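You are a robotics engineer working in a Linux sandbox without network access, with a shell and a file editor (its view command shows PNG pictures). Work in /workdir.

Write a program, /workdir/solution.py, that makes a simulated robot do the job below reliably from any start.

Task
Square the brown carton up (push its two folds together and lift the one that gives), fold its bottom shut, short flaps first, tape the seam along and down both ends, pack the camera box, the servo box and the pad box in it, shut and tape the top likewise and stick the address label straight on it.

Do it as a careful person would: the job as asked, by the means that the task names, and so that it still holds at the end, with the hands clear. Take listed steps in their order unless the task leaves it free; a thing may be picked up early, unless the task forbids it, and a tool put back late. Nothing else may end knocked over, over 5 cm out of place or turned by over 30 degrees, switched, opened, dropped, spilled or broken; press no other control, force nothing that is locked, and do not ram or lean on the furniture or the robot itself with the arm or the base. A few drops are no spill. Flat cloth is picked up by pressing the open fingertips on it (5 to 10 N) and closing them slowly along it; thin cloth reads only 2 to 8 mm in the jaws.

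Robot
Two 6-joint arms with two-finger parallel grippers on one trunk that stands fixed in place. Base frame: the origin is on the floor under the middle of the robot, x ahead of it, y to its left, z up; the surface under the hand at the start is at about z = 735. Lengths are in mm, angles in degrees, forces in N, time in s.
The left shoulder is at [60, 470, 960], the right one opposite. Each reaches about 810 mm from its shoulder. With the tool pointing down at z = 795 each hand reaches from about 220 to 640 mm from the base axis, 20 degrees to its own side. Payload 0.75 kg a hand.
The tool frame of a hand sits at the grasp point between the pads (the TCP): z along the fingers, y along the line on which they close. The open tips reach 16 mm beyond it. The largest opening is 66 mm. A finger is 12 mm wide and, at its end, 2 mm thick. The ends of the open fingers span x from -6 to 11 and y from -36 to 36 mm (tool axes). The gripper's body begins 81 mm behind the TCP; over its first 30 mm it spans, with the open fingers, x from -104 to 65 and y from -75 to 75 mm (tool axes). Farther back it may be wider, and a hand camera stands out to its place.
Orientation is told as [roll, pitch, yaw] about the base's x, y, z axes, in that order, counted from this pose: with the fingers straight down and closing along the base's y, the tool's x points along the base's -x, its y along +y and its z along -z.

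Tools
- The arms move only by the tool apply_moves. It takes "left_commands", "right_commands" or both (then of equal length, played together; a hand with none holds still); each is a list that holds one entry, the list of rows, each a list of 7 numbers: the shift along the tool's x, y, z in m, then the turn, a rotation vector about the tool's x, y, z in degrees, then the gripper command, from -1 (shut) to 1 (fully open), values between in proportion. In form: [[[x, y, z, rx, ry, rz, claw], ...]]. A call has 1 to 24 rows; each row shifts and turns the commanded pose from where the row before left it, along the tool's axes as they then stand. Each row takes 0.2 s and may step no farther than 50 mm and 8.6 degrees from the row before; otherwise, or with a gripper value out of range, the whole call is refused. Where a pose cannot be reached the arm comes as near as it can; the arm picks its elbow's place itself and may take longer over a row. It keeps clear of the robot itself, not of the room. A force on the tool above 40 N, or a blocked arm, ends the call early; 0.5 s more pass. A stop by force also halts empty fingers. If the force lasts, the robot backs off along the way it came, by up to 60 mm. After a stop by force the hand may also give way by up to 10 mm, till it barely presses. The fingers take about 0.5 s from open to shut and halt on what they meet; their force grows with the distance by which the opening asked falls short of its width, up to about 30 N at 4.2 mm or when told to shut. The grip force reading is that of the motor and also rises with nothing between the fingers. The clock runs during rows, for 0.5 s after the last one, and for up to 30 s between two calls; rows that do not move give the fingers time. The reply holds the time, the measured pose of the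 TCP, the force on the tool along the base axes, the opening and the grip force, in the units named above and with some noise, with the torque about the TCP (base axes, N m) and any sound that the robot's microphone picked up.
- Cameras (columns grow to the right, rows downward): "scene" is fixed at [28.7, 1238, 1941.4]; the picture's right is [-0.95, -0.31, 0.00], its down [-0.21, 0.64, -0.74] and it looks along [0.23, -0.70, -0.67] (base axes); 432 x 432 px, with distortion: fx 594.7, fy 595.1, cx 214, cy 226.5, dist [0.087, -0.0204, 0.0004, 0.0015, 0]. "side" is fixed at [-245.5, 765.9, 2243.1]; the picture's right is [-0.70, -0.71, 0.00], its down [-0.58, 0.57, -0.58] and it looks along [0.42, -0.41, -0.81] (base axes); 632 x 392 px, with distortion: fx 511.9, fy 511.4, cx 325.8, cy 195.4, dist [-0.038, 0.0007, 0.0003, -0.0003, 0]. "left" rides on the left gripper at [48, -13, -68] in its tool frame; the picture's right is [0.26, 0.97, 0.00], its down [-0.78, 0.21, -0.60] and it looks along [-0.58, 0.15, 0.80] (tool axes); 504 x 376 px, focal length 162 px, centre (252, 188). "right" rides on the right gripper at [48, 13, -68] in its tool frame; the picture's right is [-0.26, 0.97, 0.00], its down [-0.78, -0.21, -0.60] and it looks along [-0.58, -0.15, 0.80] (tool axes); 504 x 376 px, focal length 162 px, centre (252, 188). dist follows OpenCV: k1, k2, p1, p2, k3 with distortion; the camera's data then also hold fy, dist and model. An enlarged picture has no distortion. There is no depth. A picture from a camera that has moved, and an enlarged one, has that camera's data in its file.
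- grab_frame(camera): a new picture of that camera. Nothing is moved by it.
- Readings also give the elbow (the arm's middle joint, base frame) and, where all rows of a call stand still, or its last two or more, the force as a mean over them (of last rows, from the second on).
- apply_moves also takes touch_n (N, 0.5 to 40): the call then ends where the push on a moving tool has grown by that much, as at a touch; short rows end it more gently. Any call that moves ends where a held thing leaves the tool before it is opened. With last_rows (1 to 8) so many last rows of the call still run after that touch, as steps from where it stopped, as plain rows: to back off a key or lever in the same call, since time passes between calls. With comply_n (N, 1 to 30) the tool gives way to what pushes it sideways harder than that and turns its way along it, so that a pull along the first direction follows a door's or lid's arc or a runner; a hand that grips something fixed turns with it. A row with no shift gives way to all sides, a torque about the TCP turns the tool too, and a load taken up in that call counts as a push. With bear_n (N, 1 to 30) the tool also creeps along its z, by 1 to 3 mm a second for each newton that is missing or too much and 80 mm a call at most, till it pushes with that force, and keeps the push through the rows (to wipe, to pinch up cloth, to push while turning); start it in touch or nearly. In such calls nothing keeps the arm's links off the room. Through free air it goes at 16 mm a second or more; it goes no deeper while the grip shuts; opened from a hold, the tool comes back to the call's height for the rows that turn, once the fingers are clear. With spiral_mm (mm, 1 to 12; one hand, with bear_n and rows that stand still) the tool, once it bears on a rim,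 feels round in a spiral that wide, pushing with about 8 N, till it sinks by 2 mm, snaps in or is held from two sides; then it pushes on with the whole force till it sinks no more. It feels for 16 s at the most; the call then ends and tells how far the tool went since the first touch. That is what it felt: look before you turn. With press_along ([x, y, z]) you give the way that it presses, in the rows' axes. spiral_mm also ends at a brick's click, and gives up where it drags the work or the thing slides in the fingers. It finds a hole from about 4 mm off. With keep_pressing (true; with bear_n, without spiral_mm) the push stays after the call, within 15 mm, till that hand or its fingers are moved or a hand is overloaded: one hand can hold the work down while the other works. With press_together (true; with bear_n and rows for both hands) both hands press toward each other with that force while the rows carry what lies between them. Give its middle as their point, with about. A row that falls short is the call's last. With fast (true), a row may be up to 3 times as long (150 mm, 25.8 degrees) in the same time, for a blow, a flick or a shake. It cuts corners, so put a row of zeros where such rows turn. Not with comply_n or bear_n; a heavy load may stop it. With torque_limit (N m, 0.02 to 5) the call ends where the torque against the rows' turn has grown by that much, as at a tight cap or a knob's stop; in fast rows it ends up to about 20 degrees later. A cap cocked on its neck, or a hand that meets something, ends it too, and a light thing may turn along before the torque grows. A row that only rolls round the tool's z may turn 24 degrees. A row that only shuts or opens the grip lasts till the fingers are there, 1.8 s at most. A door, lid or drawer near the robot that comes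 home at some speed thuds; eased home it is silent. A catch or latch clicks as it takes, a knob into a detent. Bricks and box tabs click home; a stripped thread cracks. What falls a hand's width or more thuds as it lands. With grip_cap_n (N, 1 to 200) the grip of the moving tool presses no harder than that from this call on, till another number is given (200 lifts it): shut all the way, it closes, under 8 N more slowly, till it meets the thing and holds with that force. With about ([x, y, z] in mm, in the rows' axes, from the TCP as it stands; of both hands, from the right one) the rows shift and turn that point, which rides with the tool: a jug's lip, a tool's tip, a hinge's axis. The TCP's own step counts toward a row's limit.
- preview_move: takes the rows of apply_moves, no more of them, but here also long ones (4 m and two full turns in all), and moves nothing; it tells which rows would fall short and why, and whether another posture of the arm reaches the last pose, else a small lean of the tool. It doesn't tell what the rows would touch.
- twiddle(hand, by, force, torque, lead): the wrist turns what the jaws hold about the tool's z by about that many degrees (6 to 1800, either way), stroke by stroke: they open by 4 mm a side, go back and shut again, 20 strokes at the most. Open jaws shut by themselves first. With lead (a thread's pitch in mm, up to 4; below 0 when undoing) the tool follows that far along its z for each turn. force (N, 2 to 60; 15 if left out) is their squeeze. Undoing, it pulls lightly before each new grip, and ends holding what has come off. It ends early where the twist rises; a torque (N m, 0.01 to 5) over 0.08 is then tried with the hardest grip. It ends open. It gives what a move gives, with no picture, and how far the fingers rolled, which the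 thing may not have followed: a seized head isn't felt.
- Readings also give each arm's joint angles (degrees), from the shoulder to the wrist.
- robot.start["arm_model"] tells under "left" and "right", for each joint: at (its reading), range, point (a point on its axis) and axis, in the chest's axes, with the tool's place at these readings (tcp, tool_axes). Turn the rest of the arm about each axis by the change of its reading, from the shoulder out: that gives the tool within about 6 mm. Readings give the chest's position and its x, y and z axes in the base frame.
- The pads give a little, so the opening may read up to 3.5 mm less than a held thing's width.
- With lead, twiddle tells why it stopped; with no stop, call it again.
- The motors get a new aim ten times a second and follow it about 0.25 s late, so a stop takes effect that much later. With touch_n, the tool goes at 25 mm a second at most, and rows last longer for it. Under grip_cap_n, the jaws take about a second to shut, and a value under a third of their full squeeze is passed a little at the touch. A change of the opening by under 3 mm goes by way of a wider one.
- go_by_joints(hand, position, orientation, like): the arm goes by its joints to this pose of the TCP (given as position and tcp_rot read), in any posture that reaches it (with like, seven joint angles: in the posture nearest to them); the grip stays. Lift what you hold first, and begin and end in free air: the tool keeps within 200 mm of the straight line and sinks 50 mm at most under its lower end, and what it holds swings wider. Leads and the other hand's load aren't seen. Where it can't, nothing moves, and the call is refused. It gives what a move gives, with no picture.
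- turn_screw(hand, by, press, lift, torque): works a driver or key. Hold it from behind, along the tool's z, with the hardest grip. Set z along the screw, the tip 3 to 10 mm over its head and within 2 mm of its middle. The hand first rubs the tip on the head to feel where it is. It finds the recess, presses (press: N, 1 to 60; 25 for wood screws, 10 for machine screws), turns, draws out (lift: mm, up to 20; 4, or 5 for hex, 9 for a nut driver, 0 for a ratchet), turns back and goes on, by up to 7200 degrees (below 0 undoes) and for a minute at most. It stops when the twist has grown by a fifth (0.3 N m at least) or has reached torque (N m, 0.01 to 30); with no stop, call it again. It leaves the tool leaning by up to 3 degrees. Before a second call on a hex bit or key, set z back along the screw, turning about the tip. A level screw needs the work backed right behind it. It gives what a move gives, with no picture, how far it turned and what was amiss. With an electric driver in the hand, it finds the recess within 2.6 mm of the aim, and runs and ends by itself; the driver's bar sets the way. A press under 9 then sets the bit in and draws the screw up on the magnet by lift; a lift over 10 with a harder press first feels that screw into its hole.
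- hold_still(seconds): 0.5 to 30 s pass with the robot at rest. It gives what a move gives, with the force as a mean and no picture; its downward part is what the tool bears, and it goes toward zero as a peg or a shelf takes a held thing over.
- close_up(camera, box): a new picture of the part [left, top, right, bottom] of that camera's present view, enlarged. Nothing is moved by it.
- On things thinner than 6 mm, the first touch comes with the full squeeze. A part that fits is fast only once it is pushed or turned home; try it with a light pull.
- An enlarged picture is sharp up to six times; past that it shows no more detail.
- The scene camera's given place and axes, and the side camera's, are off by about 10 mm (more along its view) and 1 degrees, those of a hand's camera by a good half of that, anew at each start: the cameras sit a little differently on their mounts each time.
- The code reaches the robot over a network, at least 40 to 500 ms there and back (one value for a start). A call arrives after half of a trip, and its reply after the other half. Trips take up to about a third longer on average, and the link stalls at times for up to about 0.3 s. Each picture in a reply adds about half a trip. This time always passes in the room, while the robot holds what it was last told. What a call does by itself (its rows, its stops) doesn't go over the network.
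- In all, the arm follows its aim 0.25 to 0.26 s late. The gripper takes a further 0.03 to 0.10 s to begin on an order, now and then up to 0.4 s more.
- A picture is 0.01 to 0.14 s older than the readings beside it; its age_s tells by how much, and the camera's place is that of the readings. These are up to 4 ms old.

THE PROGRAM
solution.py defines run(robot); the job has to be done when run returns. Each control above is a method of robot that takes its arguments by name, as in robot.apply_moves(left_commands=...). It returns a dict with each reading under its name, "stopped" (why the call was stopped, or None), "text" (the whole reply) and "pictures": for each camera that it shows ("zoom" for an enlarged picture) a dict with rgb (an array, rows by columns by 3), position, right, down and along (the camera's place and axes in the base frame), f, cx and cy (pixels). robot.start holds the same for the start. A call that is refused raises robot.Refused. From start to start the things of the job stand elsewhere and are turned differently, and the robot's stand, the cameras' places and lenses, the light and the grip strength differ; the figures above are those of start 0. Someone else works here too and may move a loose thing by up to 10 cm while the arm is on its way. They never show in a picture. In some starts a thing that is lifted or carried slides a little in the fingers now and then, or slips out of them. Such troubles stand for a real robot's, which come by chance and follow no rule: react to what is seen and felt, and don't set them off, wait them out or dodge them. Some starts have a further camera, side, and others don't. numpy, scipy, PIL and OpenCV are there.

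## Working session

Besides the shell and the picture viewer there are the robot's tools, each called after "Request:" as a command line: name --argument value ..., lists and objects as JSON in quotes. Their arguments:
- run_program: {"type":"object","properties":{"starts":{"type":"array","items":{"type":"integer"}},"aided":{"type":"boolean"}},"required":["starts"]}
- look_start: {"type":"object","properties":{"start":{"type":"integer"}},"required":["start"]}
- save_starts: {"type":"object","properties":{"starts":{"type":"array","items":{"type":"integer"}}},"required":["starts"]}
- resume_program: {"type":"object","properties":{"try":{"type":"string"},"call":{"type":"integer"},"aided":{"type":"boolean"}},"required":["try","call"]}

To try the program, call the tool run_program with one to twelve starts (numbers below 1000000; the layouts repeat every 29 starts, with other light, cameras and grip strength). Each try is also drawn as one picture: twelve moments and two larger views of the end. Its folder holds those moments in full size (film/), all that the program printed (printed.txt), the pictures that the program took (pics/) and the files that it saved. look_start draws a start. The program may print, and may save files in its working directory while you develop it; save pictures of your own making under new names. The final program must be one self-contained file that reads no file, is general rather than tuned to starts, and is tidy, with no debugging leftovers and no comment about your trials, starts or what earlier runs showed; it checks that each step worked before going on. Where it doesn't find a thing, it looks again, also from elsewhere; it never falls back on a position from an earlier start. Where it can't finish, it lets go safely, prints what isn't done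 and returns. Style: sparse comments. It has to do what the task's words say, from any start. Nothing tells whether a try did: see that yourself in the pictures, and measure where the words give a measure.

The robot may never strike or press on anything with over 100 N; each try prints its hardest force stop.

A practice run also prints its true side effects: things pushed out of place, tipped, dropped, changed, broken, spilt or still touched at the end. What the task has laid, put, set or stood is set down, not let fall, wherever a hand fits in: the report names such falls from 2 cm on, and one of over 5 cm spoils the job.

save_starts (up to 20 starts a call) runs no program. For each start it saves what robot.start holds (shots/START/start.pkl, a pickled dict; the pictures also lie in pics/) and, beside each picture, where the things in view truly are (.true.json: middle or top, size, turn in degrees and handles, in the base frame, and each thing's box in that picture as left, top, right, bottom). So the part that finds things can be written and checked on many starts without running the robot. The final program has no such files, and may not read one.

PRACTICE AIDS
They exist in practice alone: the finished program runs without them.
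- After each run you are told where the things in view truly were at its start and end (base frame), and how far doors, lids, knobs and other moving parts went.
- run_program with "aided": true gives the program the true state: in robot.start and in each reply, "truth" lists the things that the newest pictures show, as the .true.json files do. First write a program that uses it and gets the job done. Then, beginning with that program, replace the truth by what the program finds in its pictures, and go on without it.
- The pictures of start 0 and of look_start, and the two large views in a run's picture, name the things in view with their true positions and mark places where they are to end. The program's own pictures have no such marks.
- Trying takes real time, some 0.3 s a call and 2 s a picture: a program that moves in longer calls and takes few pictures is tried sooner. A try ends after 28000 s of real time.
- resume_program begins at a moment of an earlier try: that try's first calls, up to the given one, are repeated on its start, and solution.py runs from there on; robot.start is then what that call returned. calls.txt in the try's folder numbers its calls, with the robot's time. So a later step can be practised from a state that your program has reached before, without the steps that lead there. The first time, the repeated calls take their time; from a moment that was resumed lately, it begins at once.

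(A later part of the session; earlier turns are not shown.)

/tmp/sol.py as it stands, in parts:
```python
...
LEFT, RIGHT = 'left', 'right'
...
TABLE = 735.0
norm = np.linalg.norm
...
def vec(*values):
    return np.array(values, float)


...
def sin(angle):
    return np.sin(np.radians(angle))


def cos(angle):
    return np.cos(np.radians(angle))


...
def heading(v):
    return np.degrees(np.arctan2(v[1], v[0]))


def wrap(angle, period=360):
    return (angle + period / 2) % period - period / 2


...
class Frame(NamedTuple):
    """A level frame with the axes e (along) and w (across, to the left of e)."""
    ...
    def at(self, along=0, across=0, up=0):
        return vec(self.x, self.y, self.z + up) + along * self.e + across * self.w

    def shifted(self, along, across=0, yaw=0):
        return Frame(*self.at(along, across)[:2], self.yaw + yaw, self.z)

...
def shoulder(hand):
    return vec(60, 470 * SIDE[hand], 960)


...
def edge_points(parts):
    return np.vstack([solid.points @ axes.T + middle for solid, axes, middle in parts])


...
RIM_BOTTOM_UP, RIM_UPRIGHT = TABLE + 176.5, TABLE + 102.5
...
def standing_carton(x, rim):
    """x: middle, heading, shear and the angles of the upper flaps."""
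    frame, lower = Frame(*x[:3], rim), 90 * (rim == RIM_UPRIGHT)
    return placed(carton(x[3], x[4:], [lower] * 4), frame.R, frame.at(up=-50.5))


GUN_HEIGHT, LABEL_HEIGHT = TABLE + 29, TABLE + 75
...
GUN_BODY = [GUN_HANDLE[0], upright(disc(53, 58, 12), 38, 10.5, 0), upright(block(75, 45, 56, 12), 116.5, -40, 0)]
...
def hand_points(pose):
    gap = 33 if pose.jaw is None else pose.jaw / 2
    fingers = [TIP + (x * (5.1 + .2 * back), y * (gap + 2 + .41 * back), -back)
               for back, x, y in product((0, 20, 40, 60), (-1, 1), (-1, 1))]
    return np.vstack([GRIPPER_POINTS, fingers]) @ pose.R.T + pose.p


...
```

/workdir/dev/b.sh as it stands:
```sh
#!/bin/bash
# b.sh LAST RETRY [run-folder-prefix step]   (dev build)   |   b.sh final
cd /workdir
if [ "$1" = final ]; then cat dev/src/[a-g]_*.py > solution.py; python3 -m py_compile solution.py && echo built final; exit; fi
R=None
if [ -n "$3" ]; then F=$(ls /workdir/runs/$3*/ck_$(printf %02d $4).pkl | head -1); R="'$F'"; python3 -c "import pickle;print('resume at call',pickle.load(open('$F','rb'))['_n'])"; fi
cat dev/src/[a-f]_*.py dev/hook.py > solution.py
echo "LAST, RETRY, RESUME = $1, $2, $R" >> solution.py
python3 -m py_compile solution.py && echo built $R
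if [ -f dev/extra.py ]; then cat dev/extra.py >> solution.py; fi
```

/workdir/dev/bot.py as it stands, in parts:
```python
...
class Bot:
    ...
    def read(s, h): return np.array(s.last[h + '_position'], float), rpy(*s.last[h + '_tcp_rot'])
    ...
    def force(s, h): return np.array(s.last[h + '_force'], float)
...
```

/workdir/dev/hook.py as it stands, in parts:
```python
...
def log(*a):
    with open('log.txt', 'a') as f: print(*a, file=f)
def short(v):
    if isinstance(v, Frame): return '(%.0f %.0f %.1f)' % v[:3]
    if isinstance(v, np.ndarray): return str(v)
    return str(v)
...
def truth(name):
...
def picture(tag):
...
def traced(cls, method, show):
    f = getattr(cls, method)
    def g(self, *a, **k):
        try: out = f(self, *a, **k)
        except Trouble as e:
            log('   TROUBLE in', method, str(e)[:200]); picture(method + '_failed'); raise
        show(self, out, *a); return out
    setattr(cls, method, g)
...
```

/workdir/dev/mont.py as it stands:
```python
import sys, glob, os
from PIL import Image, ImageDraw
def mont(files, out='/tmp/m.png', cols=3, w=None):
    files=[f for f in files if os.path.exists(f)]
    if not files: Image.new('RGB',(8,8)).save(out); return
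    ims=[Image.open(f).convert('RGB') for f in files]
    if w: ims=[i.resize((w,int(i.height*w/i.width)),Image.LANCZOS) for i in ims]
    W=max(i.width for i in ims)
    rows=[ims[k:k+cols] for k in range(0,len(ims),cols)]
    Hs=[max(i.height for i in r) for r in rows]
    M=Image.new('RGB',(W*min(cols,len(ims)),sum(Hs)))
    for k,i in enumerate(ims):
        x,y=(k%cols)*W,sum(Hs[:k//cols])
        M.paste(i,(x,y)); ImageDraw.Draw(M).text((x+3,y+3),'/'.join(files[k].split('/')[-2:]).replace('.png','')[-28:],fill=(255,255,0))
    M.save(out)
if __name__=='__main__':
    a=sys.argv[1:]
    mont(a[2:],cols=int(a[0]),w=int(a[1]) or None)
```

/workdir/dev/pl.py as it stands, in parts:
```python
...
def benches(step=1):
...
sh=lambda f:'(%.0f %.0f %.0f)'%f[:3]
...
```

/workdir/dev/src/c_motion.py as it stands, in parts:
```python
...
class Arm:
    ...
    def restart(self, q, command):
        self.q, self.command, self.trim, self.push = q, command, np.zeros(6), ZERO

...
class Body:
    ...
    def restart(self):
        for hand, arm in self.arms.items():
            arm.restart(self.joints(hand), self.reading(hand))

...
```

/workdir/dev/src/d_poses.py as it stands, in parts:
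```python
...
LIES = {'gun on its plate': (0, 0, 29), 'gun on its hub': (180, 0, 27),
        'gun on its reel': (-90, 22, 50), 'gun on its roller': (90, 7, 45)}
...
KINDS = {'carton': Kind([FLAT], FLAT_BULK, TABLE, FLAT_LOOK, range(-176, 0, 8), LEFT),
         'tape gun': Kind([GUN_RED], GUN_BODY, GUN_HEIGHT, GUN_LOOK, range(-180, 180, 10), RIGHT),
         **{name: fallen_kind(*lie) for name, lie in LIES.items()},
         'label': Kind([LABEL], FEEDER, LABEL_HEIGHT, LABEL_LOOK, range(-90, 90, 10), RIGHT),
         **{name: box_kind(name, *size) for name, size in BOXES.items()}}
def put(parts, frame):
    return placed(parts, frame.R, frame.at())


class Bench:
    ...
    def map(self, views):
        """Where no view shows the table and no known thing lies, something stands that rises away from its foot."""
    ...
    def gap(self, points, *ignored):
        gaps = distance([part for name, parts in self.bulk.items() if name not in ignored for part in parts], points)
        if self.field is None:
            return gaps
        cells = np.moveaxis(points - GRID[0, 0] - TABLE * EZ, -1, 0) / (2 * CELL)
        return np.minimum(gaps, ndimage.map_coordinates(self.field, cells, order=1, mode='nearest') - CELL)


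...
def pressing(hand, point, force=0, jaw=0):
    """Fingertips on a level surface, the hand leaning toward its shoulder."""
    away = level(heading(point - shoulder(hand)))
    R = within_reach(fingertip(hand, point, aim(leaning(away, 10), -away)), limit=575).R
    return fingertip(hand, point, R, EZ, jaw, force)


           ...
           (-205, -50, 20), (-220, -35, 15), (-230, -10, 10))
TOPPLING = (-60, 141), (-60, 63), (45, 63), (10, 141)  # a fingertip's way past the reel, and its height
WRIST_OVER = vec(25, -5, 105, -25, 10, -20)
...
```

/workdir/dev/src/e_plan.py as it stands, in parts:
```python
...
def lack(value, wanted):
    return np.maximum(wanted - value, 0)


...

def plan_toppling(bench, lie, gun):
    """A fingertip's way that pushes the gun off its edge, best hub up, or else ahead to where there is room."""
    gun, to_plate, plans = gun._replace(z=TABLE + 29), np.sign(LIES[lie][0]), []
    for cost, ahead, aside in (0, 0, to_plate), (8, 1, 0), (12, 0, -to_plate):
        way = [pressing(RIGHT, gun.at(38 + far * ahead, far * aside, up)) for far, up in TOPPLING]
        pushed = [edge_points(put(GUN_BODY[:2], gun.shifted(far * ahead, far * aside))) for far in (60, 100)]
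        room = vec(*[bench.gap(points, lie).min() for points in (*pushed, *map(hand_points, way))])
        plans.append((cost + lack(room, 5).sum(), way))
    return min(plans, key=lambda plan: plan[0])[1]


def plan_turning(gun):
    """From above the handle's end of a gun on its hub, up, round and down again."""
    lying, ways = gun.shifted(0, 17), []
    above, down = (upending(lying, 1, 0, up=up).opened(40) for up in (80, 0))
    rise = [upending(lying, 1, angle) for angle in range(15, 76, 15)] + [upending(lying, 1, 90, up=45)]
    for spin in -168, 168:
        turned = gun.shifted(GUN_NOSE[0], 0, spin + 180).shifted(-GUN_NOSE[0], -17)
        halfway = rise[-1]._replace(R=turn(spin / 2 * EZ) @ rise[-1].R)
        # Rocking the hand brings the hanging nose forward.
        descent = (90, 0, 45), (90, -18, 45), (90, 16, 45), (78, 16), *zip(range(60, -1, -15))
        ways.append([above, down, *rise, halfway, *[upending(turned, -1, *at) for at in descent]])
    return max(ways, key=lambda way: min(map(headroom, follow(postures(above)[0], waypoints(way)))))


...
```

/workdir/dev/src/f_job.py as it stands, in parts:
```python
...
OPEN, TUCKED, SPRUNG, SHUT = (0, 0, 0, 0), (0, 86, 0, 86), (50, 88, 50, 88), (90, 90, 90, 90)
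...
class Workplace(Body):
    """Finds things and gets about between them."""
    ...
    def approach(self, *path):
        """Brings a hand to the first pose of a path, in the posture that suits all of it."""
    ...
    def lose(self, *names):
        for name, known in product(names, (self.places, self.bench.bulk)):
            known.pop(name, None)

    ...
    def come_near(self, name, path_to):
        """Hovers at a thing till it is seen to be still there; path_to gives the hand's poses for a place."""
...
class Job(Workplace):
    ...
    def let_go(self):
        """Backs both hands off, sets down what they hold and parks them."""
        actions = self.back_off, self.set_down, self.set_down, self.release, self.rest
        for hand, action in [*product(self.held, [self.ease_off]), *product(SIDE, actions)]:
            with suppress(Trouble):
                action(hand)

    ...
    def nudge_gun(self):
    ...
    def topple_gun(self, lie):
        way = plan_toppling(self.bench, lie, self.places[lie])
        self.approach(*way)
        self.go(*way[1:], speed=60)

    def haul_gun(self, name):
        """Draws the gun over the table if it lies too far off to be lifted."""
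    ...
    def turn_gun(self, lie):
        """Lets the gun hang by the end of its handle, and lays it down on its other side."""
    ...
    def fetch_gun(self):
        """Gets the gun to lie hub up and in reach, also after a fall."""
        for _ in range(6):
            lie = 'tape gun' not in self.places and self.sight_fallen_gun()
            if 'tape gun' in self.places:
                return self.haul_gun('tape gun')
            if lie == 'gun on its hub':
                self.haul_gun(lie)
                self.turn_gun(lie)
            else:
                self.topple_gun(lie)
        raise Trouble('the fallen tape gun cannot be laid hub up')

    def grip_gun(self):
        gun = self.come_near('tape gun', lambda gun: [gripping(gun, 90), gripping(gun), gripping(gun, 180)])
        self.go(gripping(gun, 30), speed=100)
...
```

```bash
cd /workdir; for d in runs/115_*; do echo $d; awk '/gun test/{f=1} f' $d/log.txt | grep "sight\|>>\|TROUBLE\|=====\|haul\|toppled\|turned\|STOP" | grep -v "0.00 None" | cut -c1-200; cat $d/printed.txt; done; ls runs/115_start12
```

```text
runs/115_start12
===== 17 gun test
===== drop 0 33 40
   TROUBLE in gun_grip the tape gun has slipped out of the fingers
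   TROUBLE the tape gun has slipped out of the fingers
   >> fallen ([631.0, -359.0, 784.0], 113.0, 90, 0)
   sight gun on its plate 0.45 (647 -367 90.7) TRUE [631.0, -359.0, 784.0] 113.0 tilt 90
   sight gun on its reel 1.84 (630 -371 110.8) TRUE [631.0, -359.0, 784.0] 113.0 tilt 90
   sight gun on its roller 0.92 (628 -369 113.9) TRUE [631.0, -359.0, 784.0] 113.0 tilt 90
   toppled
   sight gun on its plate 0.45 (616 -300 81.5) TRUE [603.0, -294.0, 784.0] 98.0 tilt 90
   sight gun on its reel 2.62 (603 -305 96.4) TRUE [603.0, -294.0, 784.0] 98.0 tilt 90
   sight gun on its roller 1.35 (601 -303 98.5) TRUE [603.0, -294.0, 784.0] 98.0 tilt 90
   toppled
   sight gun on its plate 0.49 (613 -225 86.2) TRUE [594.0, -224.0, 784.0] 106.0 tilt 90
   sight gun on its reel 2.40 (596 -234 104.0) TRUE [594.0, -224.0, 784.0] 106.0 tilt 90
   sight gun on its roller 1.16 (595 -233 106.8) TRUE [594.0, -224.0, 784.0] 106.0 tilt 90
   toppled
   sight gun on its plate 0.52 (671 -225 65.6) TRUE [649.0, -215.0, 784.0] 87.0 tilt 90
   sight gun on its reel 2.41 (650 -226 85.3) TRUE [649.0, -215.0, 784.0] 87.0 tilt 90
   sight gun on its roller 1.09 (649 -226 87.6) TRUE [649.0, -215.0, 784.0] 87.0 tilt 90
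   toppled
   sight gun on its plate 0.51 (588 -217 93.9) TRUE [578.0, -214.0, 784.0] 109.0 tilt 90
   sight gun on its reel 2.41 (580 -224 107.4) TRUE [578.0, -214.0, 784.0] 109.0 tilt 90
   sight gun on its roller 1.20 (578 -224 109.7) TRUE [578.0, -214.0, 784.0] 109.0 tilt 90
   toppled
   sight gun on its plate 0.47 (657 -208 69.6) TRUE [636.0, -200.0, 784.0] 90.0 tilt 90
   sight gun on its reel 2.58 (638 -211 88.2) TRUE [636.0, -200.0, 784.0] 90.0 tilt 90
   sight gun on its roller 1.32 (637 -210 90.6) TRUE [636.0, -200.0, 784.0] 90.0 tilt 90
   toppled
TROUBLE the fallen tape gun cannot be laid hub up ['fetch_gun:1914']
   >> lost ([565.0, -201.0, 784.0], 113.0, 90, 0)
runs/115_start3
===== 17 gun test
===== drop 0 33 40
   TROUBLE in gun_grip the tape gun has slipped out of the fingers
   TROUBLE the tape gun has slipped out of the fingers
   >> fallen ([764.0, -379.0, 764.0], 117.0, 0, 4)
   sight gun on its plate 3.38 (767 -387 116.7) TRUE [764.0, -379.0, 764.0] 117.0 tilt 0
   sight gun on its hub 2.23 (761 -393 134.1) TRUE [764.0, -379.0, 764.0] 117.0 tilt 0
   sight gun on its reel 0.35 (738 -383 139.1) TRUE [764.0, -379.0, 764.0] 117.0 tilt 0
   plan_haul (767 -387 116.7) (548 -413 116.7)
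   >> fetched ([541.0, -406.0, 764.0], 118.0, 0, 0)
   >> back ([483.0, -270.0, 764.0], 5.0, 0, 0)
===== drop 1 24 40
   TROUBLE in gun_grip the tape gun has slipped out of the fingers
   TROUBLE the tape gun has slipped out of the fingers
   >> fallen ([648.0, -299.0, 762.0], 175.0, 176, 0)
   sight gun on its plate 1.28 (649 -297 157.8) TRUE [648.0, -299.0, 762.0] 175.0 tilt 176
   sight gun on its hub 1.69 (648 -306 174.8) TRUE [648.0, -299.0, 762.0] 175.0 tilt 176
   sight gun on its reel 0.31 (670 -289 157.1) TRUE [648.0, -299.0, 762.0] 175.0 tilt 176
   sight gun on its roller 0.28 (672 -289 157.9) TRUE [648.0, -299.0, 762.0] 175.0 tilt 176
   plan_haul (648 -306 174.8) (529 -322 174.8)
  . 205 280s a  r [ 549 -342  942] e[-190.9   51.5  107.6] r1.8 F[-2 -2 -2] o14.4  STOP stopped in row 4 (right hand): the held thing left the tool; the commanded pose is now the measured one 
   TROUBLE in turn_gun stopped in row 4 (right hand): the held thing left the tool; the commanded pose is now the measured one
TROUBLE stopped in row 4 (right hand): the held thing left the tool; the commanded pose is now the measured one ['fetch_gun:1911', 'g:2299', 'turn_gun:1898', 'go:758']
   >> lost ([516.0, -306.0, 764.0], 80.0, 0, 0)
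calls.txt
film
film.png
log.txt
pics
printed.txt
solution.py
v0076_cal.jpg
v0080_camera_box.jpg
v0080_label.jpg
v0080_pad_box.jpg
v0080_servo_box.jpg
v0080_sight_tape_gun.jpg
v0086_tape_gun.jpg
v0110_sight_gun_on_its_hub.jpg
v0110_sight_gun_on_its_plate.jpg
v0110_sight_gun_on_its_reel.jpg
v0110_sight_gun_on_its_roller.jpg
v0124_sight_gun_on_its_hub.jpg
v0124_sight_gun_on_its_plate.jpg
v0124_sight_gun_on_its_reel.jpg
v0124_sight_gun_on_its_roller.jpg
v0138_sight_gun_on_its_hub.jpg
v0138_sight_gun_on_its_plate.jpg
v0138_sight_gun_on_its_reel.jpg
v0138_sight_gun_on_its_roller.jpg
v0152_sight_gun_on_its_hub.jpg
v0152_sight_gun_on_its_plate.jpg
v0152_sight_gun_on_its_reel.jpg
v0152_sight_gun_on_its_roller.jpg
v0166_sight_gun_on_its_hub.jpg
v0166_sight_gun_on_its_plate.jpg
v0166_sight_gun_on_its_reel.jpg
v0166_sight_gun_on_its_roller.jpg
v0180_sight_gun_on_its_hub.jpg
v0180_sight_gun_on_its_plate.jpg
v0180_sight_gun_on_its_reel.jpg
v0180_sight_gun_on_its_roller.jpg
```

```bash
cd /workdir; sed -n 80,140p dev/hook.py; ls runs/*_start12/ck_01.pkl runs/*_start12/ck_02.pkl; sed -n 104,112p runs/115_start12/calls.txt | cut -c1-150; grep -n -A12 "^def within_reach" dev/src/*.py
```

```text
def strip_contrast(view, *a):
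    o = _sc(view, *a); STATE.setdefault('sc', []).append(int(o * 1000)); return o
traced(Job, 'is_taped', lambda s, o: log('   is_taped', o, np.reshape(STATE.pop('sc', [0] * 5), (5, -1)).tolist()))
traced(Job, 'is_bottom_up', lambda s, o: log('   is_bottom_up', o, np.reshape(STATE.pop('sc', [0] * 5), (5, -1)).tolist()))
traced(Workplace, 'come_to_carton', lambda s, o, *a: (log('   come_to', short(s.carton), STATE['fits'][-1][4] if STATE.get('fits') else '', STATE['fits'][-1][3].round(2).tolist() if STATE.get('fits') else ''), picture('come')))
_ip = Job.is_packed
def is_packed(self, name):
    rim = self.carton; v = self.view(LEFT); floor = vec(*[rim.at(*at, FLOOR + 32 - rim.z) for at in product(range(-100, 101, 5), range(-65, 66, 5))])
    log('   packed shares', name, {k: round(float(KINDS[k].look.colour(v.colours(floor)).mean()), 3) for k in BOXES}); Image.fromarray(v.rgb.astype('u1')).save('v%04d_packed.jpg' % STATE['n'])
    view, self.view = self.view, lambda hand: v
    try: return _ip(self, name)
    finally: del self.view
Job.is_packed = is_packed
import os
def slow(n, cams=(), point=None, radius=200):
    """split moves into n-row calls, with pictures"""
    send = Body.send
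    def g(self, tracks):
        for i in range(0, max(map(len, tracks.values())), n):
            send(self, {h: t[i:i + n] for h, t in tracks.items()})
            ims = []
            for c in cams:
                if c in SIDE: ims.append(self.view(c).rgb)
            if any(c not in SIDE for c in cams): ims += [v.rgb for v in self.look(point if point is not None else self.pose(list(tracks)[-1]).p, radius, ()) if v.camera in cams]
            if ims:
                Image.fromarray(np.hstack([cv2.resize(np.clip(im, 0, 255).astype('u1'), (int(im.shape[1] * 376 / im.shape[0]), 376)) for im in ims])).save('s%04d.jpg' % STATE['n'], quality=85)
                log('      ', truth('carton'))
    Body.send = g
    return lambda: setattr(Body, 'send', send)
def run(robot):
    job = Job(robot); first = 0
    if RESUME:
        ck = pickle.load(open(RESUME, 'rb')); first = ck.pop('_i'); STATE['n'] = ck.pop('_n')
        job.rig.slots, job.rig.spread, job.rig.values = ck.pop('_rig')
        job.fixed = []
        for d in ck.pop('_fixed'): v = View.__new__(View); vars(v).update(d, rig=job.rig); job.fixed.append(v)
        for h, d in ck.pop('_arms').items(): d['command'] = Pose(*d['command']); vars(job.arms[h]).update(d)
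        b = ck.pop('_bench'); job.bench.field, job.bench.edge = b[:2]; job.bench.bulk = {}
        for k, parts in b[2].items():
            job.bench.bulk[k] = []
            for d, R, t in parts: s = Solid.__new__(Solid); vars(s).update(d); job.bench.bulk[k].append((s, R, t))
        un = lambda v: Frame(*v[1:]) if isinstance(v, tuple) and len(v) and isinstance(v[0], str) and v[0] == 'F' else {k: un(x) for k, x in v.items()} if isinstance(v, dict) else v
        vars(job).update(un(ck))
        job.held = {h: (n, Grip(*g) if isinstance(g, tuple) else g) for h, (n, g) in job.held.items()}
    steps = job.steps()
    for i, (name, step, *args) in list(enumerate(steps))[first:LAST + 1]:
        log('===== %d %s, call %d, %.0fs, cpu %.0f' % (i, name, STATE['n'], job.reply['time_s'], time.process_time()))
        def logged(*a):
            try: return step(*a)
            except Trouble as e: log('   TROUBLE', str(e)[:200], [f'{f.name}:{f.lineno}' for f in traceback.extract_tb(e.__traceback__)][1:4]); picture('trouble'); raise
        try: job.attempt(logged, *args) if RETRY else logged(*args)
        except Trouble: log('===== FAILED', name); return
        except Exception: log('===== CRASH', traceback.format_exc()); return
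        picture('end%d' % i)
        pk = lambda v: ('F', *map(float, v)) if isinstance(v, Frame) else {k: pk(x) for k, x in v.items()} if isinstance(v, dict) else v
        ck = pk({k: v for k, v in vars(job).items() if k not in ('robot', 'reply', 'rig', 'fixed', 'arms', 'bench', 'carton_views')})
        ck['held'] = {h: (n, tuple(g) if isinstance(g, Grip) else g) for h, (n, g) in job.held.items()}
        ck.update(_i=i + 1, _n=STATE['n'], _rig=(job.rig.slots, job.rig.spread, job.rig.values), _fixed=[{k: x for k, x in vars(v).items() if k != 'rig'} for v in job.fixed],
                  _arms={h: {k: tuple(x) if k == 'command' else x for k, x in vars(a).items() if k != 'rig'} for h, a in job.arms.items()},
                  _bench=(job.bench.field.astype('f4'), job.bench.edge, {k: [(vars(s), R, t) for s, R, t in p] for k, p in job.bench.bulk.items()}))
        pickle.dump(ck, open('ck_%02d.pkl' % (i + 1), 'wb'))
runs/089_start12/ck_01.pkl
runs/089_start12/ck_02.pkl
runs/093_start12/ck_01.pkl
runs/093_start12/ck_02.pkl
runs/103_start12/ck_01.pkl
runs/103_start12/ck_02.pkl
runs/105_start12/ck_01.pkl
runs/105_start12/ck_02.pkl
104 123.9 s close_up
105 125.8 s go_by_joints
106 125.9 s grab_frame
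107 127.6 s go_by_joints
108 127.7 s grab_frame
109 129.0 s go_by_joints
110 129.1 s grab_frame
111 142.0 s apply_moves
112 143.5 s go_by_joints
dev/src/a_geometry.py:230:def within_reach(pose, axis=None, limit=588):
dev/src/a_geometry.py-231-    """Leans the hand about its fingertips, if need be about a given axis, till the arm reaches it."""
dev/src/a_geometry.py-232-    tip = pose.p + pose.R @ TIP
dev/src/a_geometry.py-233-    for _ in range(45):
dev/src/a_geometry.py-234-        reach = wrist_reach(pose)
dev/src/a_geometry.py-235-        if norm(reach) < limit:
dev/src/a_geometry.py-236-            break
dev/src/a_geometry.py-237-        about = np.cross(pose.R[:, 2], reach)
dev/src/a_geometry.py-238-        R = turn(unit(about) if axis is None else np.sign(about @ axis) * axis) @ pose.R
dev/src/a_geometry.py-239-        pose = pose._replace(p=tip - R @ TIP, R=R)
dev/src/a_geometry.py-240-    return pose
dev/src/a_geometry.py-241-
dev/src/a_geometry.py-242-
```

```bash
cd /workdir; python3 - <<'E'
import sys,re; sys.path.insert(0,'dev'); from sub import sub
s=open('dev/src/e_plan.py').read()
a=s.index('def plan_toppling'); b=s.index('def plan_turning')
s=s[:a]+'''def plan_toppling(bench, lie, gun):
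    """A fingertip's way that draws the gun off its edge, best hub up, or else pushes it ahead to where there is room."""
    gun, to_plate, plans = gun._replace(z=TABLE + 29), np.sign(LIES[lie][0]), []
    top = edge_points(put(KINDS[lie].bulk, gun._replace(z=KINDS[lie].z)))[:, 2].max() - gun.z
    for cost, ahead, aside, path in (0, 0, to_plate, TOPPLING), (8, 1, 0, SHUNTING), (12, 0, -to_plate, TOPPLING):
        way = [pressing(RIGHT, gun.at(38 + far * ahead, far * aside, top + up), force) for far, up, force in path]
        pushed = [edge_points(put(GUN_BODY[:2], gun.shifted(far * ahead, far * aside))) for far in (50, 85)]
        room = vec(*[bench.gap(points, lie).min() for points in (*pushed, *map(hand_points, way))])
        plans.append((cost + lack(room, 5).sum(), way))
    return min(plans, key=lambda plan: plan[0])[1]


'''+s[b:]
open('dev/src/e_plan.py','w').write(s)
sub('d',"TOPPLING = (-60, 141), (-60, 63), (45, 63), (10, 141)  # a fingertip's way past the reel, and its height",
"""# A fingertip's way over a gun on edge: how far from the top of its reel, how high above that, and the force.
TOPPLING = (0, 60, 0), (0, 8, 0), (0, -1, 8), (30, 0, 8), (68, -7, 8), (80, 60, 0)
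SHUNTING = (-60, 60, 0), (-60, -18, 0), (45, -18, 0), (10, 60, 0)""")
sub('f','''        way = plan_toppling(self.bench, lie, self.places[lie])
        self.approach(*way)
        self.go(*way[1:], speed=60)''','''        way = plan_toppling(self.bench, lie, self.come_near(lie, lambda gun: plan_toppling(self.bench, lie, gun)))
        self.go(*way, speed=50)''')
sub('f','''            if lie == 'gun on its hub':
                self.haul_gun(lie)
                self.turn_gun(lie)
            else:
                self.topple_gun(lie)
''','''            try:
                if lie == 'gun on its hub':
                    self.haul_gun(lie)
                    self.turn_gun(lie)
                else:
                    self.topple_gun(lie)
            except Trouble:
                self.let_go()
''')
E
sed -i 's/        way = plan_toppling(self.bench, lie, self.come_near(lie, lambda gun: plan_toppling(self.bench, lie, gun)))/        way = plan_toppling(self.bench, lie, self.places[lie])\n        self.approach(*way)/; s/        self.go(\*way, speed=50)/        self.go(*way[1:], speed=50)/' dev/src/f_job.py; grep -n -A5 "def topple_gun" dev/src/f_job.py
cp dev/extra.py dev/extra_drop.py
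cat > dev/extra.py <<'E'
_sight = Workplace.sight
def sight(self, name, views, guess=None):
    o = _sight(self, name, views, guess)
    if 'gun' in name and not guess: log('   sight', name, '%.2f' % o[0], short(o[1]), truth('tape gun')); picture('sight ' + name)
    return o
Workplace.sight = sight
traced(Job, 'turn_gun', lambda s, o, *a: log('   turned'))
traced(Job, 'topple_gun', lambda s, o, *a: log('   toppled'))
_pt = plan_toppling
def plan_toppling(*a):
    o = _pt(*a); log('   plan_toppling', 'heading %.0f' % wrap(heading(o[-2].p - o[1].p) - a[2].yaw), o[2].p); return o
def steps(self):
    for h, a in self.arms.items(): pass
    def go():
        log('===== gun test'); self.restart(); self.lose('tape gun'); self.fetch_gun(); log('   >> fetched', truth('tape gun')); self.nudge_gun()
    return [(0, 0), (0, 0), ('gun', go)]
Job.steps = steps
E
grep -n -A14 "def restart" dev/src/c_motion.py; dev/b.sh 2 0 105_start12 2
```

```text
551:    def topple_gun(self, lie):
552-        way = plan_toppling(self.bench, lie, self.places[lie])
553-        self.approach(*way)
554-        self.go(*way[1:], speed=50)
555-
556-    def haul_gun(self, name):
24:    def restart(self, q, command):
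25-        self.q, self.command, self.trim, self.push = q, command, np.zeros(6), ZERO
26-
27-    @property
28-    def goal(self):
29-        return forward(self.hand, self.q)._replace(jaw=self.jaw, push=self.push)
30-
31-    def solve(self, pose, near):
32-        q = inverse(pose, near)
33-        if headroom(q) < 0 or norm(forward(self.hand, q).p - pose.p) > 2:
34-            raise Trouble(f'the {self.hand} hand cannot reach {pose.p.round()}')
35-        return q
36-
37-    def corrected(self):
38-        p, R, axes, pivots = chain(self.hand, self.q)
--
94:    def restart(self):
95-        for hand, arm in self.arms.items():
96-            arm.restart(self.joints(hand), self.reading(hand))
97-
98-    def check(self, hands):
99-        if self.reply['stopped']:
100-            self.restart()
101-            raise Trouble(self.reply['stopped'])
102-        for hand in hands:
103-            if norm(self.pose(hand).p - self.arms[hand].goal.p) > 35:
104-                raise Trouble(f'the {hand} hand is held back')
105-
106-    def send(self, tracks, **options):
107-        for i in range(0, max(map(len, tracks.values())), 24):
108-            rows = {hand + '_commands': [[self.arms[hand].row(*step) for step in track[i:i + 24]]]
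resume at call 80
built '/workdir/runs/105_start12/ck_02.pkl'
```

Request:
resume_program --try "runs/115_start12" --call 110 --aided true

```text
start 12: the program ran to its end; ended at 302 s after 83 calls; force stops 0; side effects: packing table hole punch was pushed out of place; picture: runs/116_start12/film.png
truly, at the start (base frame, mm): brown carton middle [326.0, 100.0, 737.0], turned -69.0 degrees; camera box middle [515.0, 306.0, 752.0], turned -172.0 degrees; brown carton inside top [284.0, 85.0, 813.0], turned -69.0 degrees; servo box middle [312.0, 285.0, 755.0], turned 100.0 degrees; pad box middle [298.0, 437.0, 751.0], turned -41.0 degrees; address label middle [453.0, -420.0, 810.0], turned -101.0 degrees; brown carton back bottom flap middle [297.0, -71.0, 746.0], turned to 0.0 degrees (shut 90.0, open 0.0); brown carton right bottom flap middle [313.0, -103.0, 739.0], turned to -0.0 degrees (shut 90.0, open 0.0); brown carton back wall middle [379.0, -39.0, 746.0], turned to 178.0 degrees (shut 90.0, open 0.0); brown carton right wall middle [392.0, -72.0, 739.0], turned to 2.0 degrees (shut 90.0, open 0.0); brown carton front bottom flap middle [243.0, 69.0, 737.0], turned to 0.0 degrees (shut 90.0, open 0.0); brown carton left bottom flap middle [234.0, 103.0, 743.0], turned to 0.0 degrees (shut 90.0, open 0.0); ball of twine middle [385.0, 570.0, 770.0], turned -90.0 degrees; brown carton back top flap middle [462.0, -8.0, 746.0], turned to 0.0 degrees (shut 90.0, open 0.0); brown carton left wall middle [313.0, 133.0, 743.0], turned to 2.0 degrees (shut 90.0, open 0.0); brown carton left top flap middle [392.0, 164.0, 743.0], turned to 0.0 degrees (shut 90.0, open 0.0)
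truly, at the end (base frame, mm): brown carton middle [326.0, 100.0, 737.0], turned -69.0 degrees; camera box middle [515.0, 306.0, 752.0], turned -172.0 degrees; brown carton inside top [284.0, 85.0, 813.0], turned -69.0 degrees; servo box middle [312.0, 285.0, 755.0], turned 100.0 degrees; pad box middle [298.0, 437.0, 751.0], turned -41.0 degrees; address label middle [453.0, -420.0, 810.0], turned -101.0 degrees; red tape gun middle [699.0, -339.0, 788.0], turned 78.0 degrees; second hole punch lever middle [785.0, -309.0, 793.0], turned to -0.0 degrees (shut 0.0, open 16.0); label feeder middle [485.0, -426.0, 772.0], turned -101.0 degrees; box file middle [745.0, -532.0, 915.0], turned -89.0 degrees; hole punch middle [795.0, -309.0, 754.0], turned -88.0 degrees; brown carton left top flap middle [392.0, 164.0, 743.0], turned to 0.0 degrees (shut 90.0, open 0.0); brown carton left wall middle [313.0, 133.0, 743.0], turned to 2.0 degrees (shut 90.0, open 0.0); brown carton front top flap middle [409.0, 132.0, 737.0], turned to 0.0 degrees (shut 90.0, open 0.0); ball of twine middle [385.0, 570.0, 770.0], turned -90.0 degrees; brown carton left bottom flap middle [234.0, 103.0, 743.0], turned to 0.0 degrees (shut 90.0, open 0.0)
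truly, parts that move: brown carton back bottom flap turns from 90 (shut) to 0 (open) degrees: 0 at the start, 0 to 0 on the way, 0 at the end; brown carton right bottom flap turns from 90 (shut) to 0 (open) degrees: -0 at the start, -0 to -0 on the way, -0 at the end; brown carton back wall turns from 90 (shut) to 0 (open) degrees: 178 at the start, 178 to 178 on the way, 178 at the end; brown carton right wall turns from 90 (shut) to 0 (open) degrees: 2 at the start, 2 to 2 on the way, 2 at the end; brown carton front bottom flap turns from 90 (shut) to 0 (open) degrees: 0 at the start, 0 to 0 on the way, 0 at the end; brown carton left bottom flap turns from 90 (shut) to 0 (open) degrees: 0 at the start, 0 to 0 on the way, 0 at the end; brown carton back top flap turns from 90 (shut) to 0 (open) degrees: 0 at the start, 0 to 0 on the way, 0 at the end; brown carton left wall turns from 90 (shut) to 0 (open) degrees: 2 at the start, 2 to 2 on the way, 2 at the end
```

```bash
cd /workdir; d=runs/116_start12; grep "sight\|>>\|TROUBLE\|=====\|haul\|toppl\|turned\|STOP\| a " $d/log.txt | grep -v "0.00 None" | cut -c1-200 | head -70; python3 dev/mont.py 1 1600 $(ls $d/v*_sight_gun_on_its_reel.jpg | head -4)
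```

```text
===== 2 gun, call 80, 129s, cpu 1
===== gun test
   sight gun on its plate 0.54 (692 -354 115.5) TRUE [666.0, -355.0, 796.0] 123.0 tilt 90
   sight gun on its hub 0.54 (690 -356 139.8) TRUE [666.0, -355.0, 796.0] 123.0 tilt 90
   sight gun on its reel 0.77 (670 -365 130.3) TRUE [666.0, -355.0, 796.0] 123.0 tilt 90
   plan_toppling heading -88 [ 644.9 -336.   860.4]
  . 91 149s a  r [ 520 -400 1020] e[-0.  -0.9  1.4] r0.5 F[ 4  1 -1] o0.2   
  . 93 156s a  r [ 700 -286  922] e[-0.4  0.1 -1.2] r0.4 F[-1  1 -2] o0.2   
   toppled
  . 95 160s a  r [ 330 -320 1040] e[-1.  -0.3  0.9] r0.4 F[3 0 0] o65.9   
   sight gun on its plate 0.51 (715 -353 69.5) TRUE [698.0, -343.0, 784.0] 91.0 tilt 90
   sight gun on its reel 2.04 (697 -355 89.8) TRUE [698.0, -343.0, 784.0] 91.0 tilt 90
   sight gun on its roller 0.97 (695 -353 93.2) TRUE [698.0, -343.0, 784.0] 91.0 tilt 90
   plan_toppling heading -91 [ 692.5 -317.6  861.1]
  . 105 178s a  r [ 520 -400 1020] e[-0.1 -1.1  1.1] r0.5 F[ 3  1 -1] o0.0   
  . 107 185s a  r [ 766 -319  920] e[ 0.9 -0.9 -1.2] r0.3 F[-1  0 -2] o0.0   
   toppled
  . 109 189s a  r [ 330 -320 1040] e[-0.9  0.   0.8] r0.3 F[4 0 0] o65.9   
   sight gun on its reel 0.60 (697 -350 85.2) TRUE [699.0, -339.0, 788.0] 78.0 tilt 55
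   sight gun on its roller 0.91 (711 -346 124.7) TRUE [699.0, -339.0, 788.0] 78.0 tilt 55
   plan_toppling heading 91 [ 685.8 -315.3  866.7]
  . 119 208s a  r [ 520 -400 1020] e[-0.3 -1.8  1.6] r0.5 F[5 0 1] o0.0   
  . 121 215s a  r [ 624 -360  927] e[-0.  -1.8 -0.4] r0.4 F[-1 -1 -2] o0.0   
   toppled
  . 123 219s a  r [ 330 -320 1040] e[-0.6 -0.2  0.2] r0.3 F[ 4  0 -1] o65.7   
   sight gun on its reel 0.58 (697 -350 85.2) TRUE [699.0, -339.0, 788.0] 78.0 tilt 55
   sight gun on its roller 0.96 (711 -346 124.1) TRUE [699.0, -339.0, 788.0] 78.0 tilt 55
   plan_toppling heading 91 [ 685.7 -315.   866.7]
  . 133 238s a  r [ 520 -400 1020] e[-0.1 -1.1  1.8] r0.5 F[4 1 0] o0.0   
  . 135 244s a  r [ 623 -359  927] e[ 1.7 -1.4  1.1] r0.4 F[ 2  0 -1] o0.0   
   toppled
  . 137 248s a  r [ 330 -320 1040] e[-1.2  0.   0.8] r0.5 F[2 0 0] o65.8   
   sight gun on its reel 0.63 (697 -350 85.1) TRUE [699.0, -339.0, 788.0] 78.0 tilt 55
   sight gun on its roller 0.89 (711 -346 124.1) TRUE [699.0, -339.0, 788.0] 78.0 tilt 55
   plan_toppling heading 91 [ 685.7 -315.4  866.7]
  . 147 267s a  r [ 520 -400 1020] e[-0.6 -0.9  0.9] r0.3 F[ 2  1 -1] o0.0   
  . 149 274s a  r [ 623 -359  927] e[ 0.3 -3.1  0.2] r0.2 F[ 1  0 -3] o0.0   
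   toppled
  . 151 278s a  r [ 330 -320 1040] e[-1.3 -0.1  0.3] r0.4 F[ 4 -1  0] o66.0   
   sight gun on its reel 0.67 (697 -350 85.0) TRUE [699.0, -339.0, 788.0] 78.0 tilt 55
   sight gun on its roller 0.98 (711 -346 124.3) TRUE [699.0, -339.0, 788.0] 78.0 tilt 55
   plan_toppling heading 91 [ 685.8 -315.2  866.7]
  . 161 295s a  r [ 520 -400 1020] e[-1.1 -1.5  0.9] r0.3 F[ 1  0 -2] o0.0   
  . 163 302s a  r [ 623 -359  927] e[-1.   1.1 -0.1] r0.6 F[-1  0 -2] o0.0   
   toppled
   TROUBLE the fallen tape gun cannot be laid hub up ['go:2401', 'fetch_gun:1920']
===== FAILED gun
```

View /tmp/m.png

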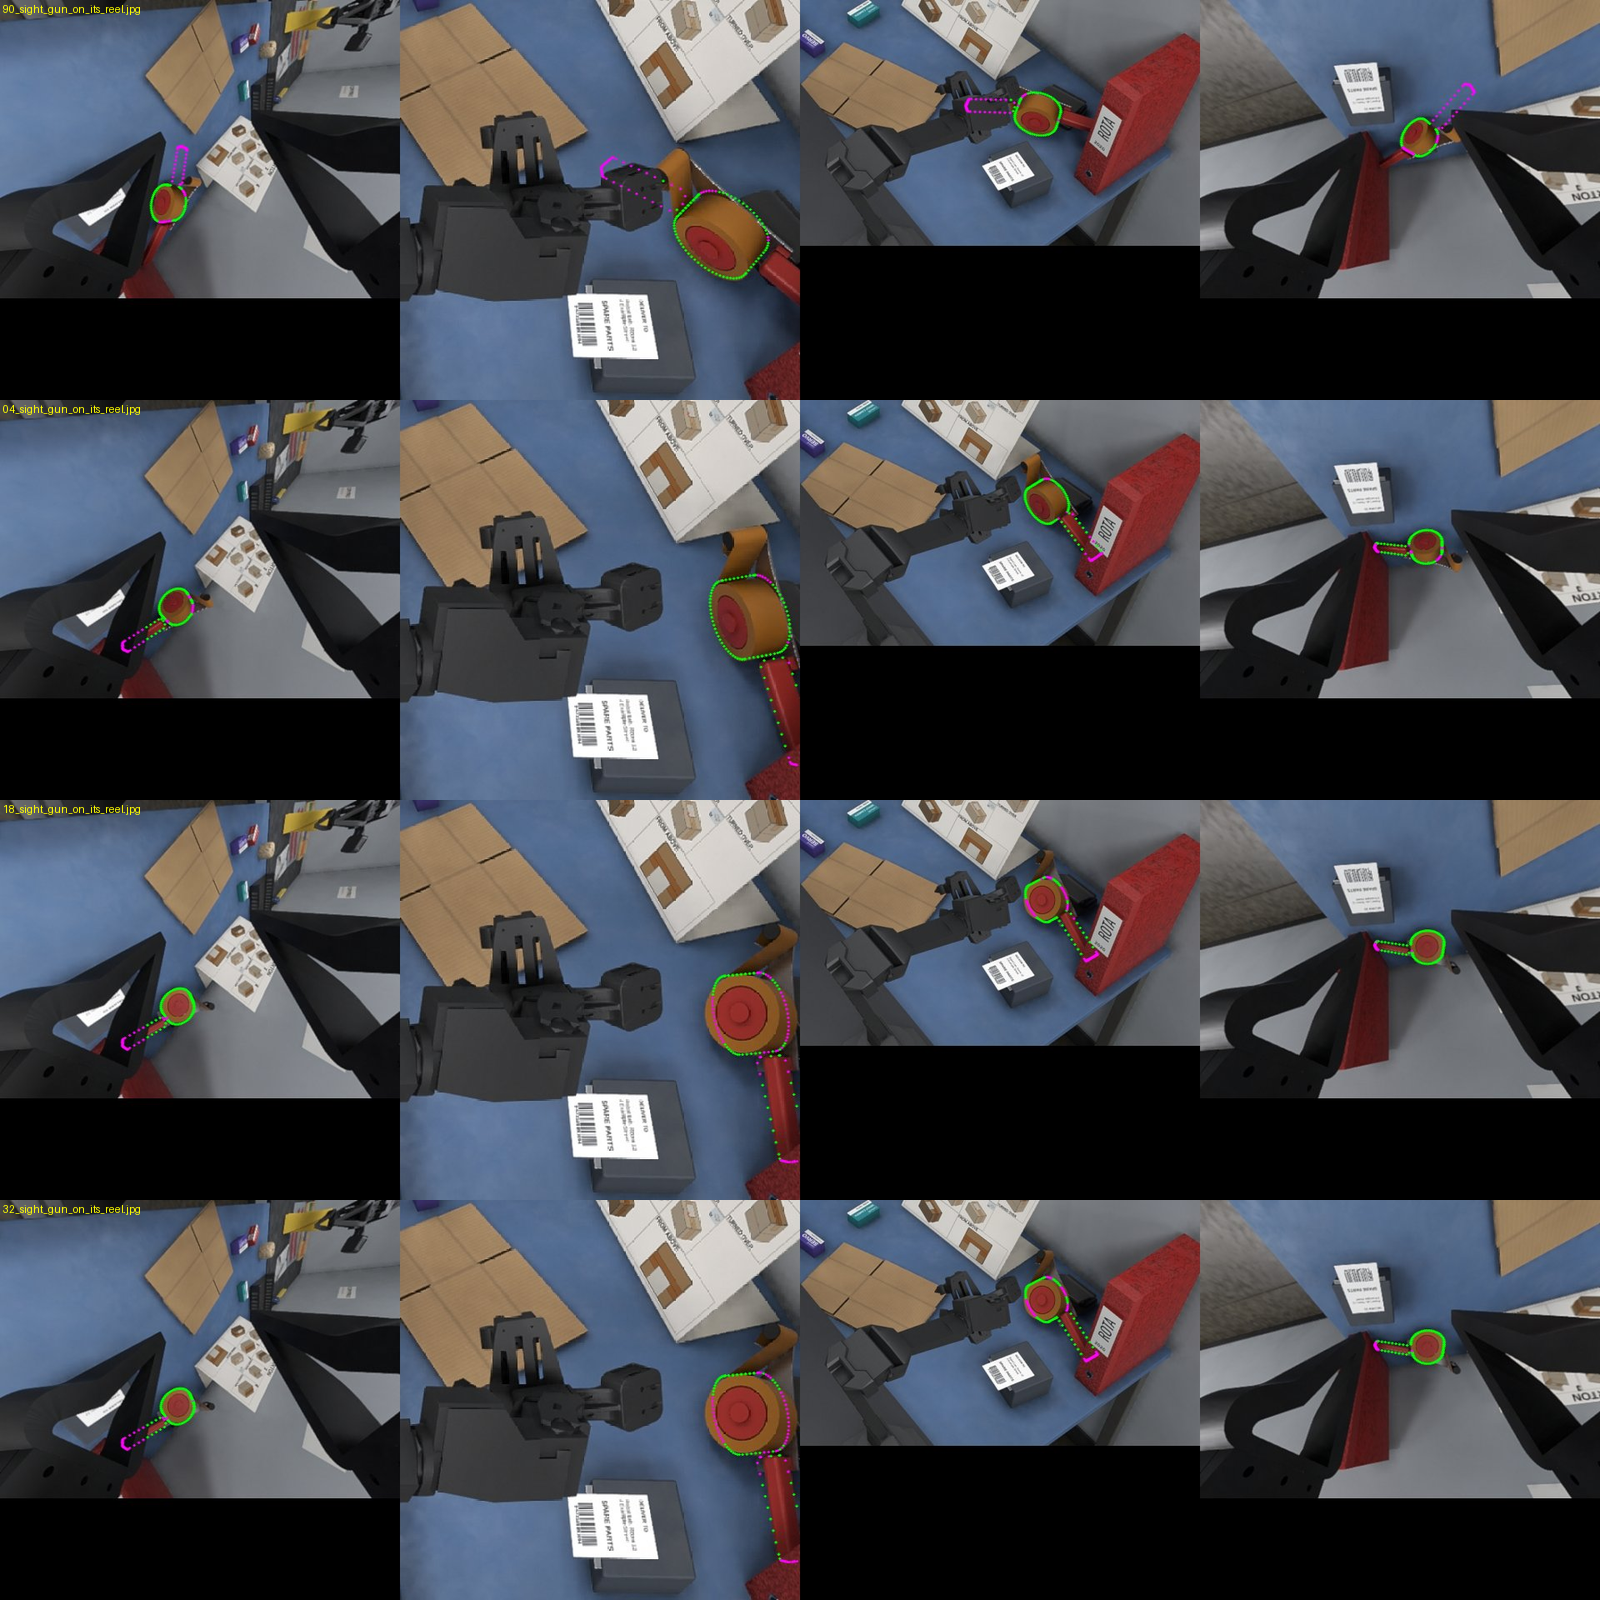

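```bash
cd /workdir; python3 - <<'E'
import sys,re; sys.path.insert(0,'dev'); from sub import sub
s=open('dev/src/e_plan.py').read()
a=s.index('def plan_toppling'); b=s.index('def plan_turning')
s=s[:a]+'''def plan_toppling(bench, lie, gun):
    """A fingertip's way that draws the gun off its edge, hub up, or else pushes it to where there is room for that."""
    def crowding(points, room):
        return lack(bench.gap(points, lie).min(), room)

    to_plate, bulk, plans = np.sign(LIES[lie][0]), KINDS[lie].bulk, []
    top = gun._replace(z=edge_points(put(bulk, gun))[:, 2].max())
    for ahead, aside, path in (0, to_plate, TOPPLING), (1, 0, SHUNTING), (0, -to_plate, SHUNTING):
        way = [pressing(RIGHT, top.at(38 + far * ahead, far * aside, up), force) for far, up, force in path]
        stands = gun.shifted(70 * ahead, 70 * aside) if path is SHUNTING else gun
        cost = crowding(edge_points(put(GUN_BODY, stands.shifted(0, 80 * to_plate)._replace(z=GUN_HEIGHT))), 25)
        if path is SHUNTING:
            cost = 7 + .4 * cost + crowding(edge_points(put(bulk, stands)), 10)
        cost += crowding(np.vstack([hand_points(pose) for pose in way]), 5) + .03 * norm(stands.at() - shoulder(RIGHT))
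        plans.append((cost, way))
    return min(plans, key=lambda plan: plan[0])[1]


'''+s[b:]
open('dev/src/e_plan.py','w').write(s)
E
cat > /tmp/tp.py <<'E'
import sys; sys.path.insert(0,'/workdir/dev')
from pl import *
for s,B,P in benches():
    if s not in (3,12,0,5): continue
    B.bulk.pop('tape gun'); B.bulk['carton']=standing_carton(vec(400,-30,-37,90,*SHUT),RIM_UPRIGHT)
    for c in (708,-434,142.7),(637,-298,119.8),(708,-343,148),(670,-365,130),(697,-355,90):
        g=Frame(*c,KINDS['gun on its reel'].z); out=[]
        for k in range(5):
            w=plan_toppling(B,'gun on its reel',g); h=wrap(heading(w[-2].p-w[1].p)-g.yaw)
            if len(w)==6: out.append('topple at %s'%sh(g)); break
            out.append('%.0f'%h); g=g.shifted(70*cos(h),70*sin(h))
        print(s,c,out)
E
python3 /tmp/tp.py 2>&1 | grep -v ck_; cat > dev/extra.py <<'E'
_sight = Workplace.sight
def sight(self, name, views, guess=None):
    o = _sight(self, name, views, guess)
    if 'gun on' in name and not guess: log('   sight', name, '%.2f' % o[0], short(o[1]), truth('tape gun')); picture('sight ' + name)
    return o
Workplace.sight = sight
traced(Job, 'turn_gun', lambda s, o, *a: log('   turned'))
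traced(Job, 'topple_gun', lambda s, o, *a: log('   toppled'))
_pt = plan_toppling
def plan_toppling(*a):
    o = _pt(*a); log('   plan_toppling', len(o), 'heading %.0f' % wrap(heading(o[-2].p - o[1].p) - a[2].yaw), o[2].p); return o
E
awk 'length>120' dev/src/*.py; dev/b.sh 18 1
```

```text
0 (708, -434, 142.7) ['-2', '-0', '0', 'topple at (542 -305 143)']
0 (637, -298, 119.8) ['90', 'topple at (576 -333 120)']
0 (708, -343, 148) ['topple at (708 -343 148)']
0 (670, -365, 130) ['-1', '0', 'topple at (581 -257 130)']
0 (697, -355, 90) ['1', '89', '1', '88', '89']
3 (708, -434, 142.7) ['-2', '90', 'topple at (612 -446 143)']
3 (637, -298, 119.8) ['90', 'topple at (576 -333 120)']
3 (708, -343, 148) ['-2', 'topple at (650 -304 148)']
3 (670, -365, 130) ['91', 'topple at (617 -411 130)']
3 (697, -355, 90) ['89', '90', 'topple at (557 -353 90)']
5 (708, -434, 142.7) ['-2', '-0', '90', 'topple at (556 -403 143)']
5 (637, -298, 119.8) ['90', '90', 'topple at (516 -368 120)']
5 (708, -343, 148) ['92', '-1', '0', 'topple at (555 -329 148)']
5 (670, -365, 130) ['91', '0', '90', 'topple at (518 -402 130)']
5 (697, -355, 90) ['89', '90', '90', 'topple at (487 -353 90)']
12 (708, -434, 142.7) ['-2', '-0', '0', '0', '0']
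12 (637, -298, 119.8) ['90', '0', '0', 'topple at (507 -212 120)']
12 (708, -343, 148) ['92', '-1', '0', '0', '0']
12 (670, -365, 130) ['-1', '90', '0', '0', 'topple at (482 -249 130)']
12 (697, -355, 90) ['89', '-0', '1', '88', '89']
built None
```

```bash
cd /workdir; python3 - <<'E'
import sys,re; sys.path.insert(0,'dev'); from sub import sub
sub('e',"cost = crowding(edge_points(put(GUN_BODY, stands.shifted(0, 80 * to_plate)._replace(z=GUN_HEIGHT))), 25)","cost = 2 * crowding(edge_points(put(GUN_BODY, stands.shifted(0, 80 * to_plate)._replace(z=GUN_HEIGHT))), 15)")
sub('e',"cost = 7 + .4 * cost","cost = 10 + .3 * cost")
sub('f','''        """Gets the gun to lie hub up and in reach, also after a fall."""
        for _ in range(6):''','''        """Gets the gun to lie hub up and in reach, also after a fall."""
        for _ in range(8):''')
E
python3 /tmp/tp.py 2>&1 | grep -v ck_;  awk 'length>120' dev/src/*.py; dev/b.sh 18 1
```

```text
0 (708, -434, 142.7) ['-2', '-0', '0', 'topple at (542 -305 143)']
0 (637, -298, 119.8) ['90', 'topple at (576 -333 120)']
0 (708, -343, 148) ['topple at (708 -343 148)']
0 (670, -365, 130) ['-1', '0', 'topple at (581 -257 130)']
0 (697, -355, 90) ['1', '89', '1', '88', '89']
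3 (708, -434, 142.7) ['-2', '-0', 'topple at (598 -347 143)']
3 (637, -298, 119.8) ['90', 'topple at (576 -333 120)']
3 (708, -343, 148) ['-2', 'topple at (650 -304 148)']
3 (670, -365, 130) ['91', 'topple at (617 -411 130)']
3 (697, -355, 90) ['89', '90', 'topple at (557 -353 90)']
5 (708, -434, 142.7) ['-2', '-0', '90', 'topple at (556 -403 143)']
5 (637, -298, 119.8) ['90', 'topple at (576 -333 120)']
5 (708, -343, 148) ['92', '-1', '0', 'topple at (555 -329 148)']
5 (670, -365, 130) ['91', '0', '90', 'topple at (518 -402 130)']
5 (697, -355, 90) ['89', '90', 'topple at (557 -353 90)']
12 (708, -434, 142.7) ['-2', '-0', '0', '0', '0']
12 (637, -298, 119.8) ['90', '0', '0', '90', '-0']
12 (708, -343, 148) ['92', '-1', '0', '0', '0']
12 (670, -365, 130) ['-1', '90', '0', '0', '0']
12 (697, -355, 90) ['89', '-0', '1', '88', '89']
built None
```

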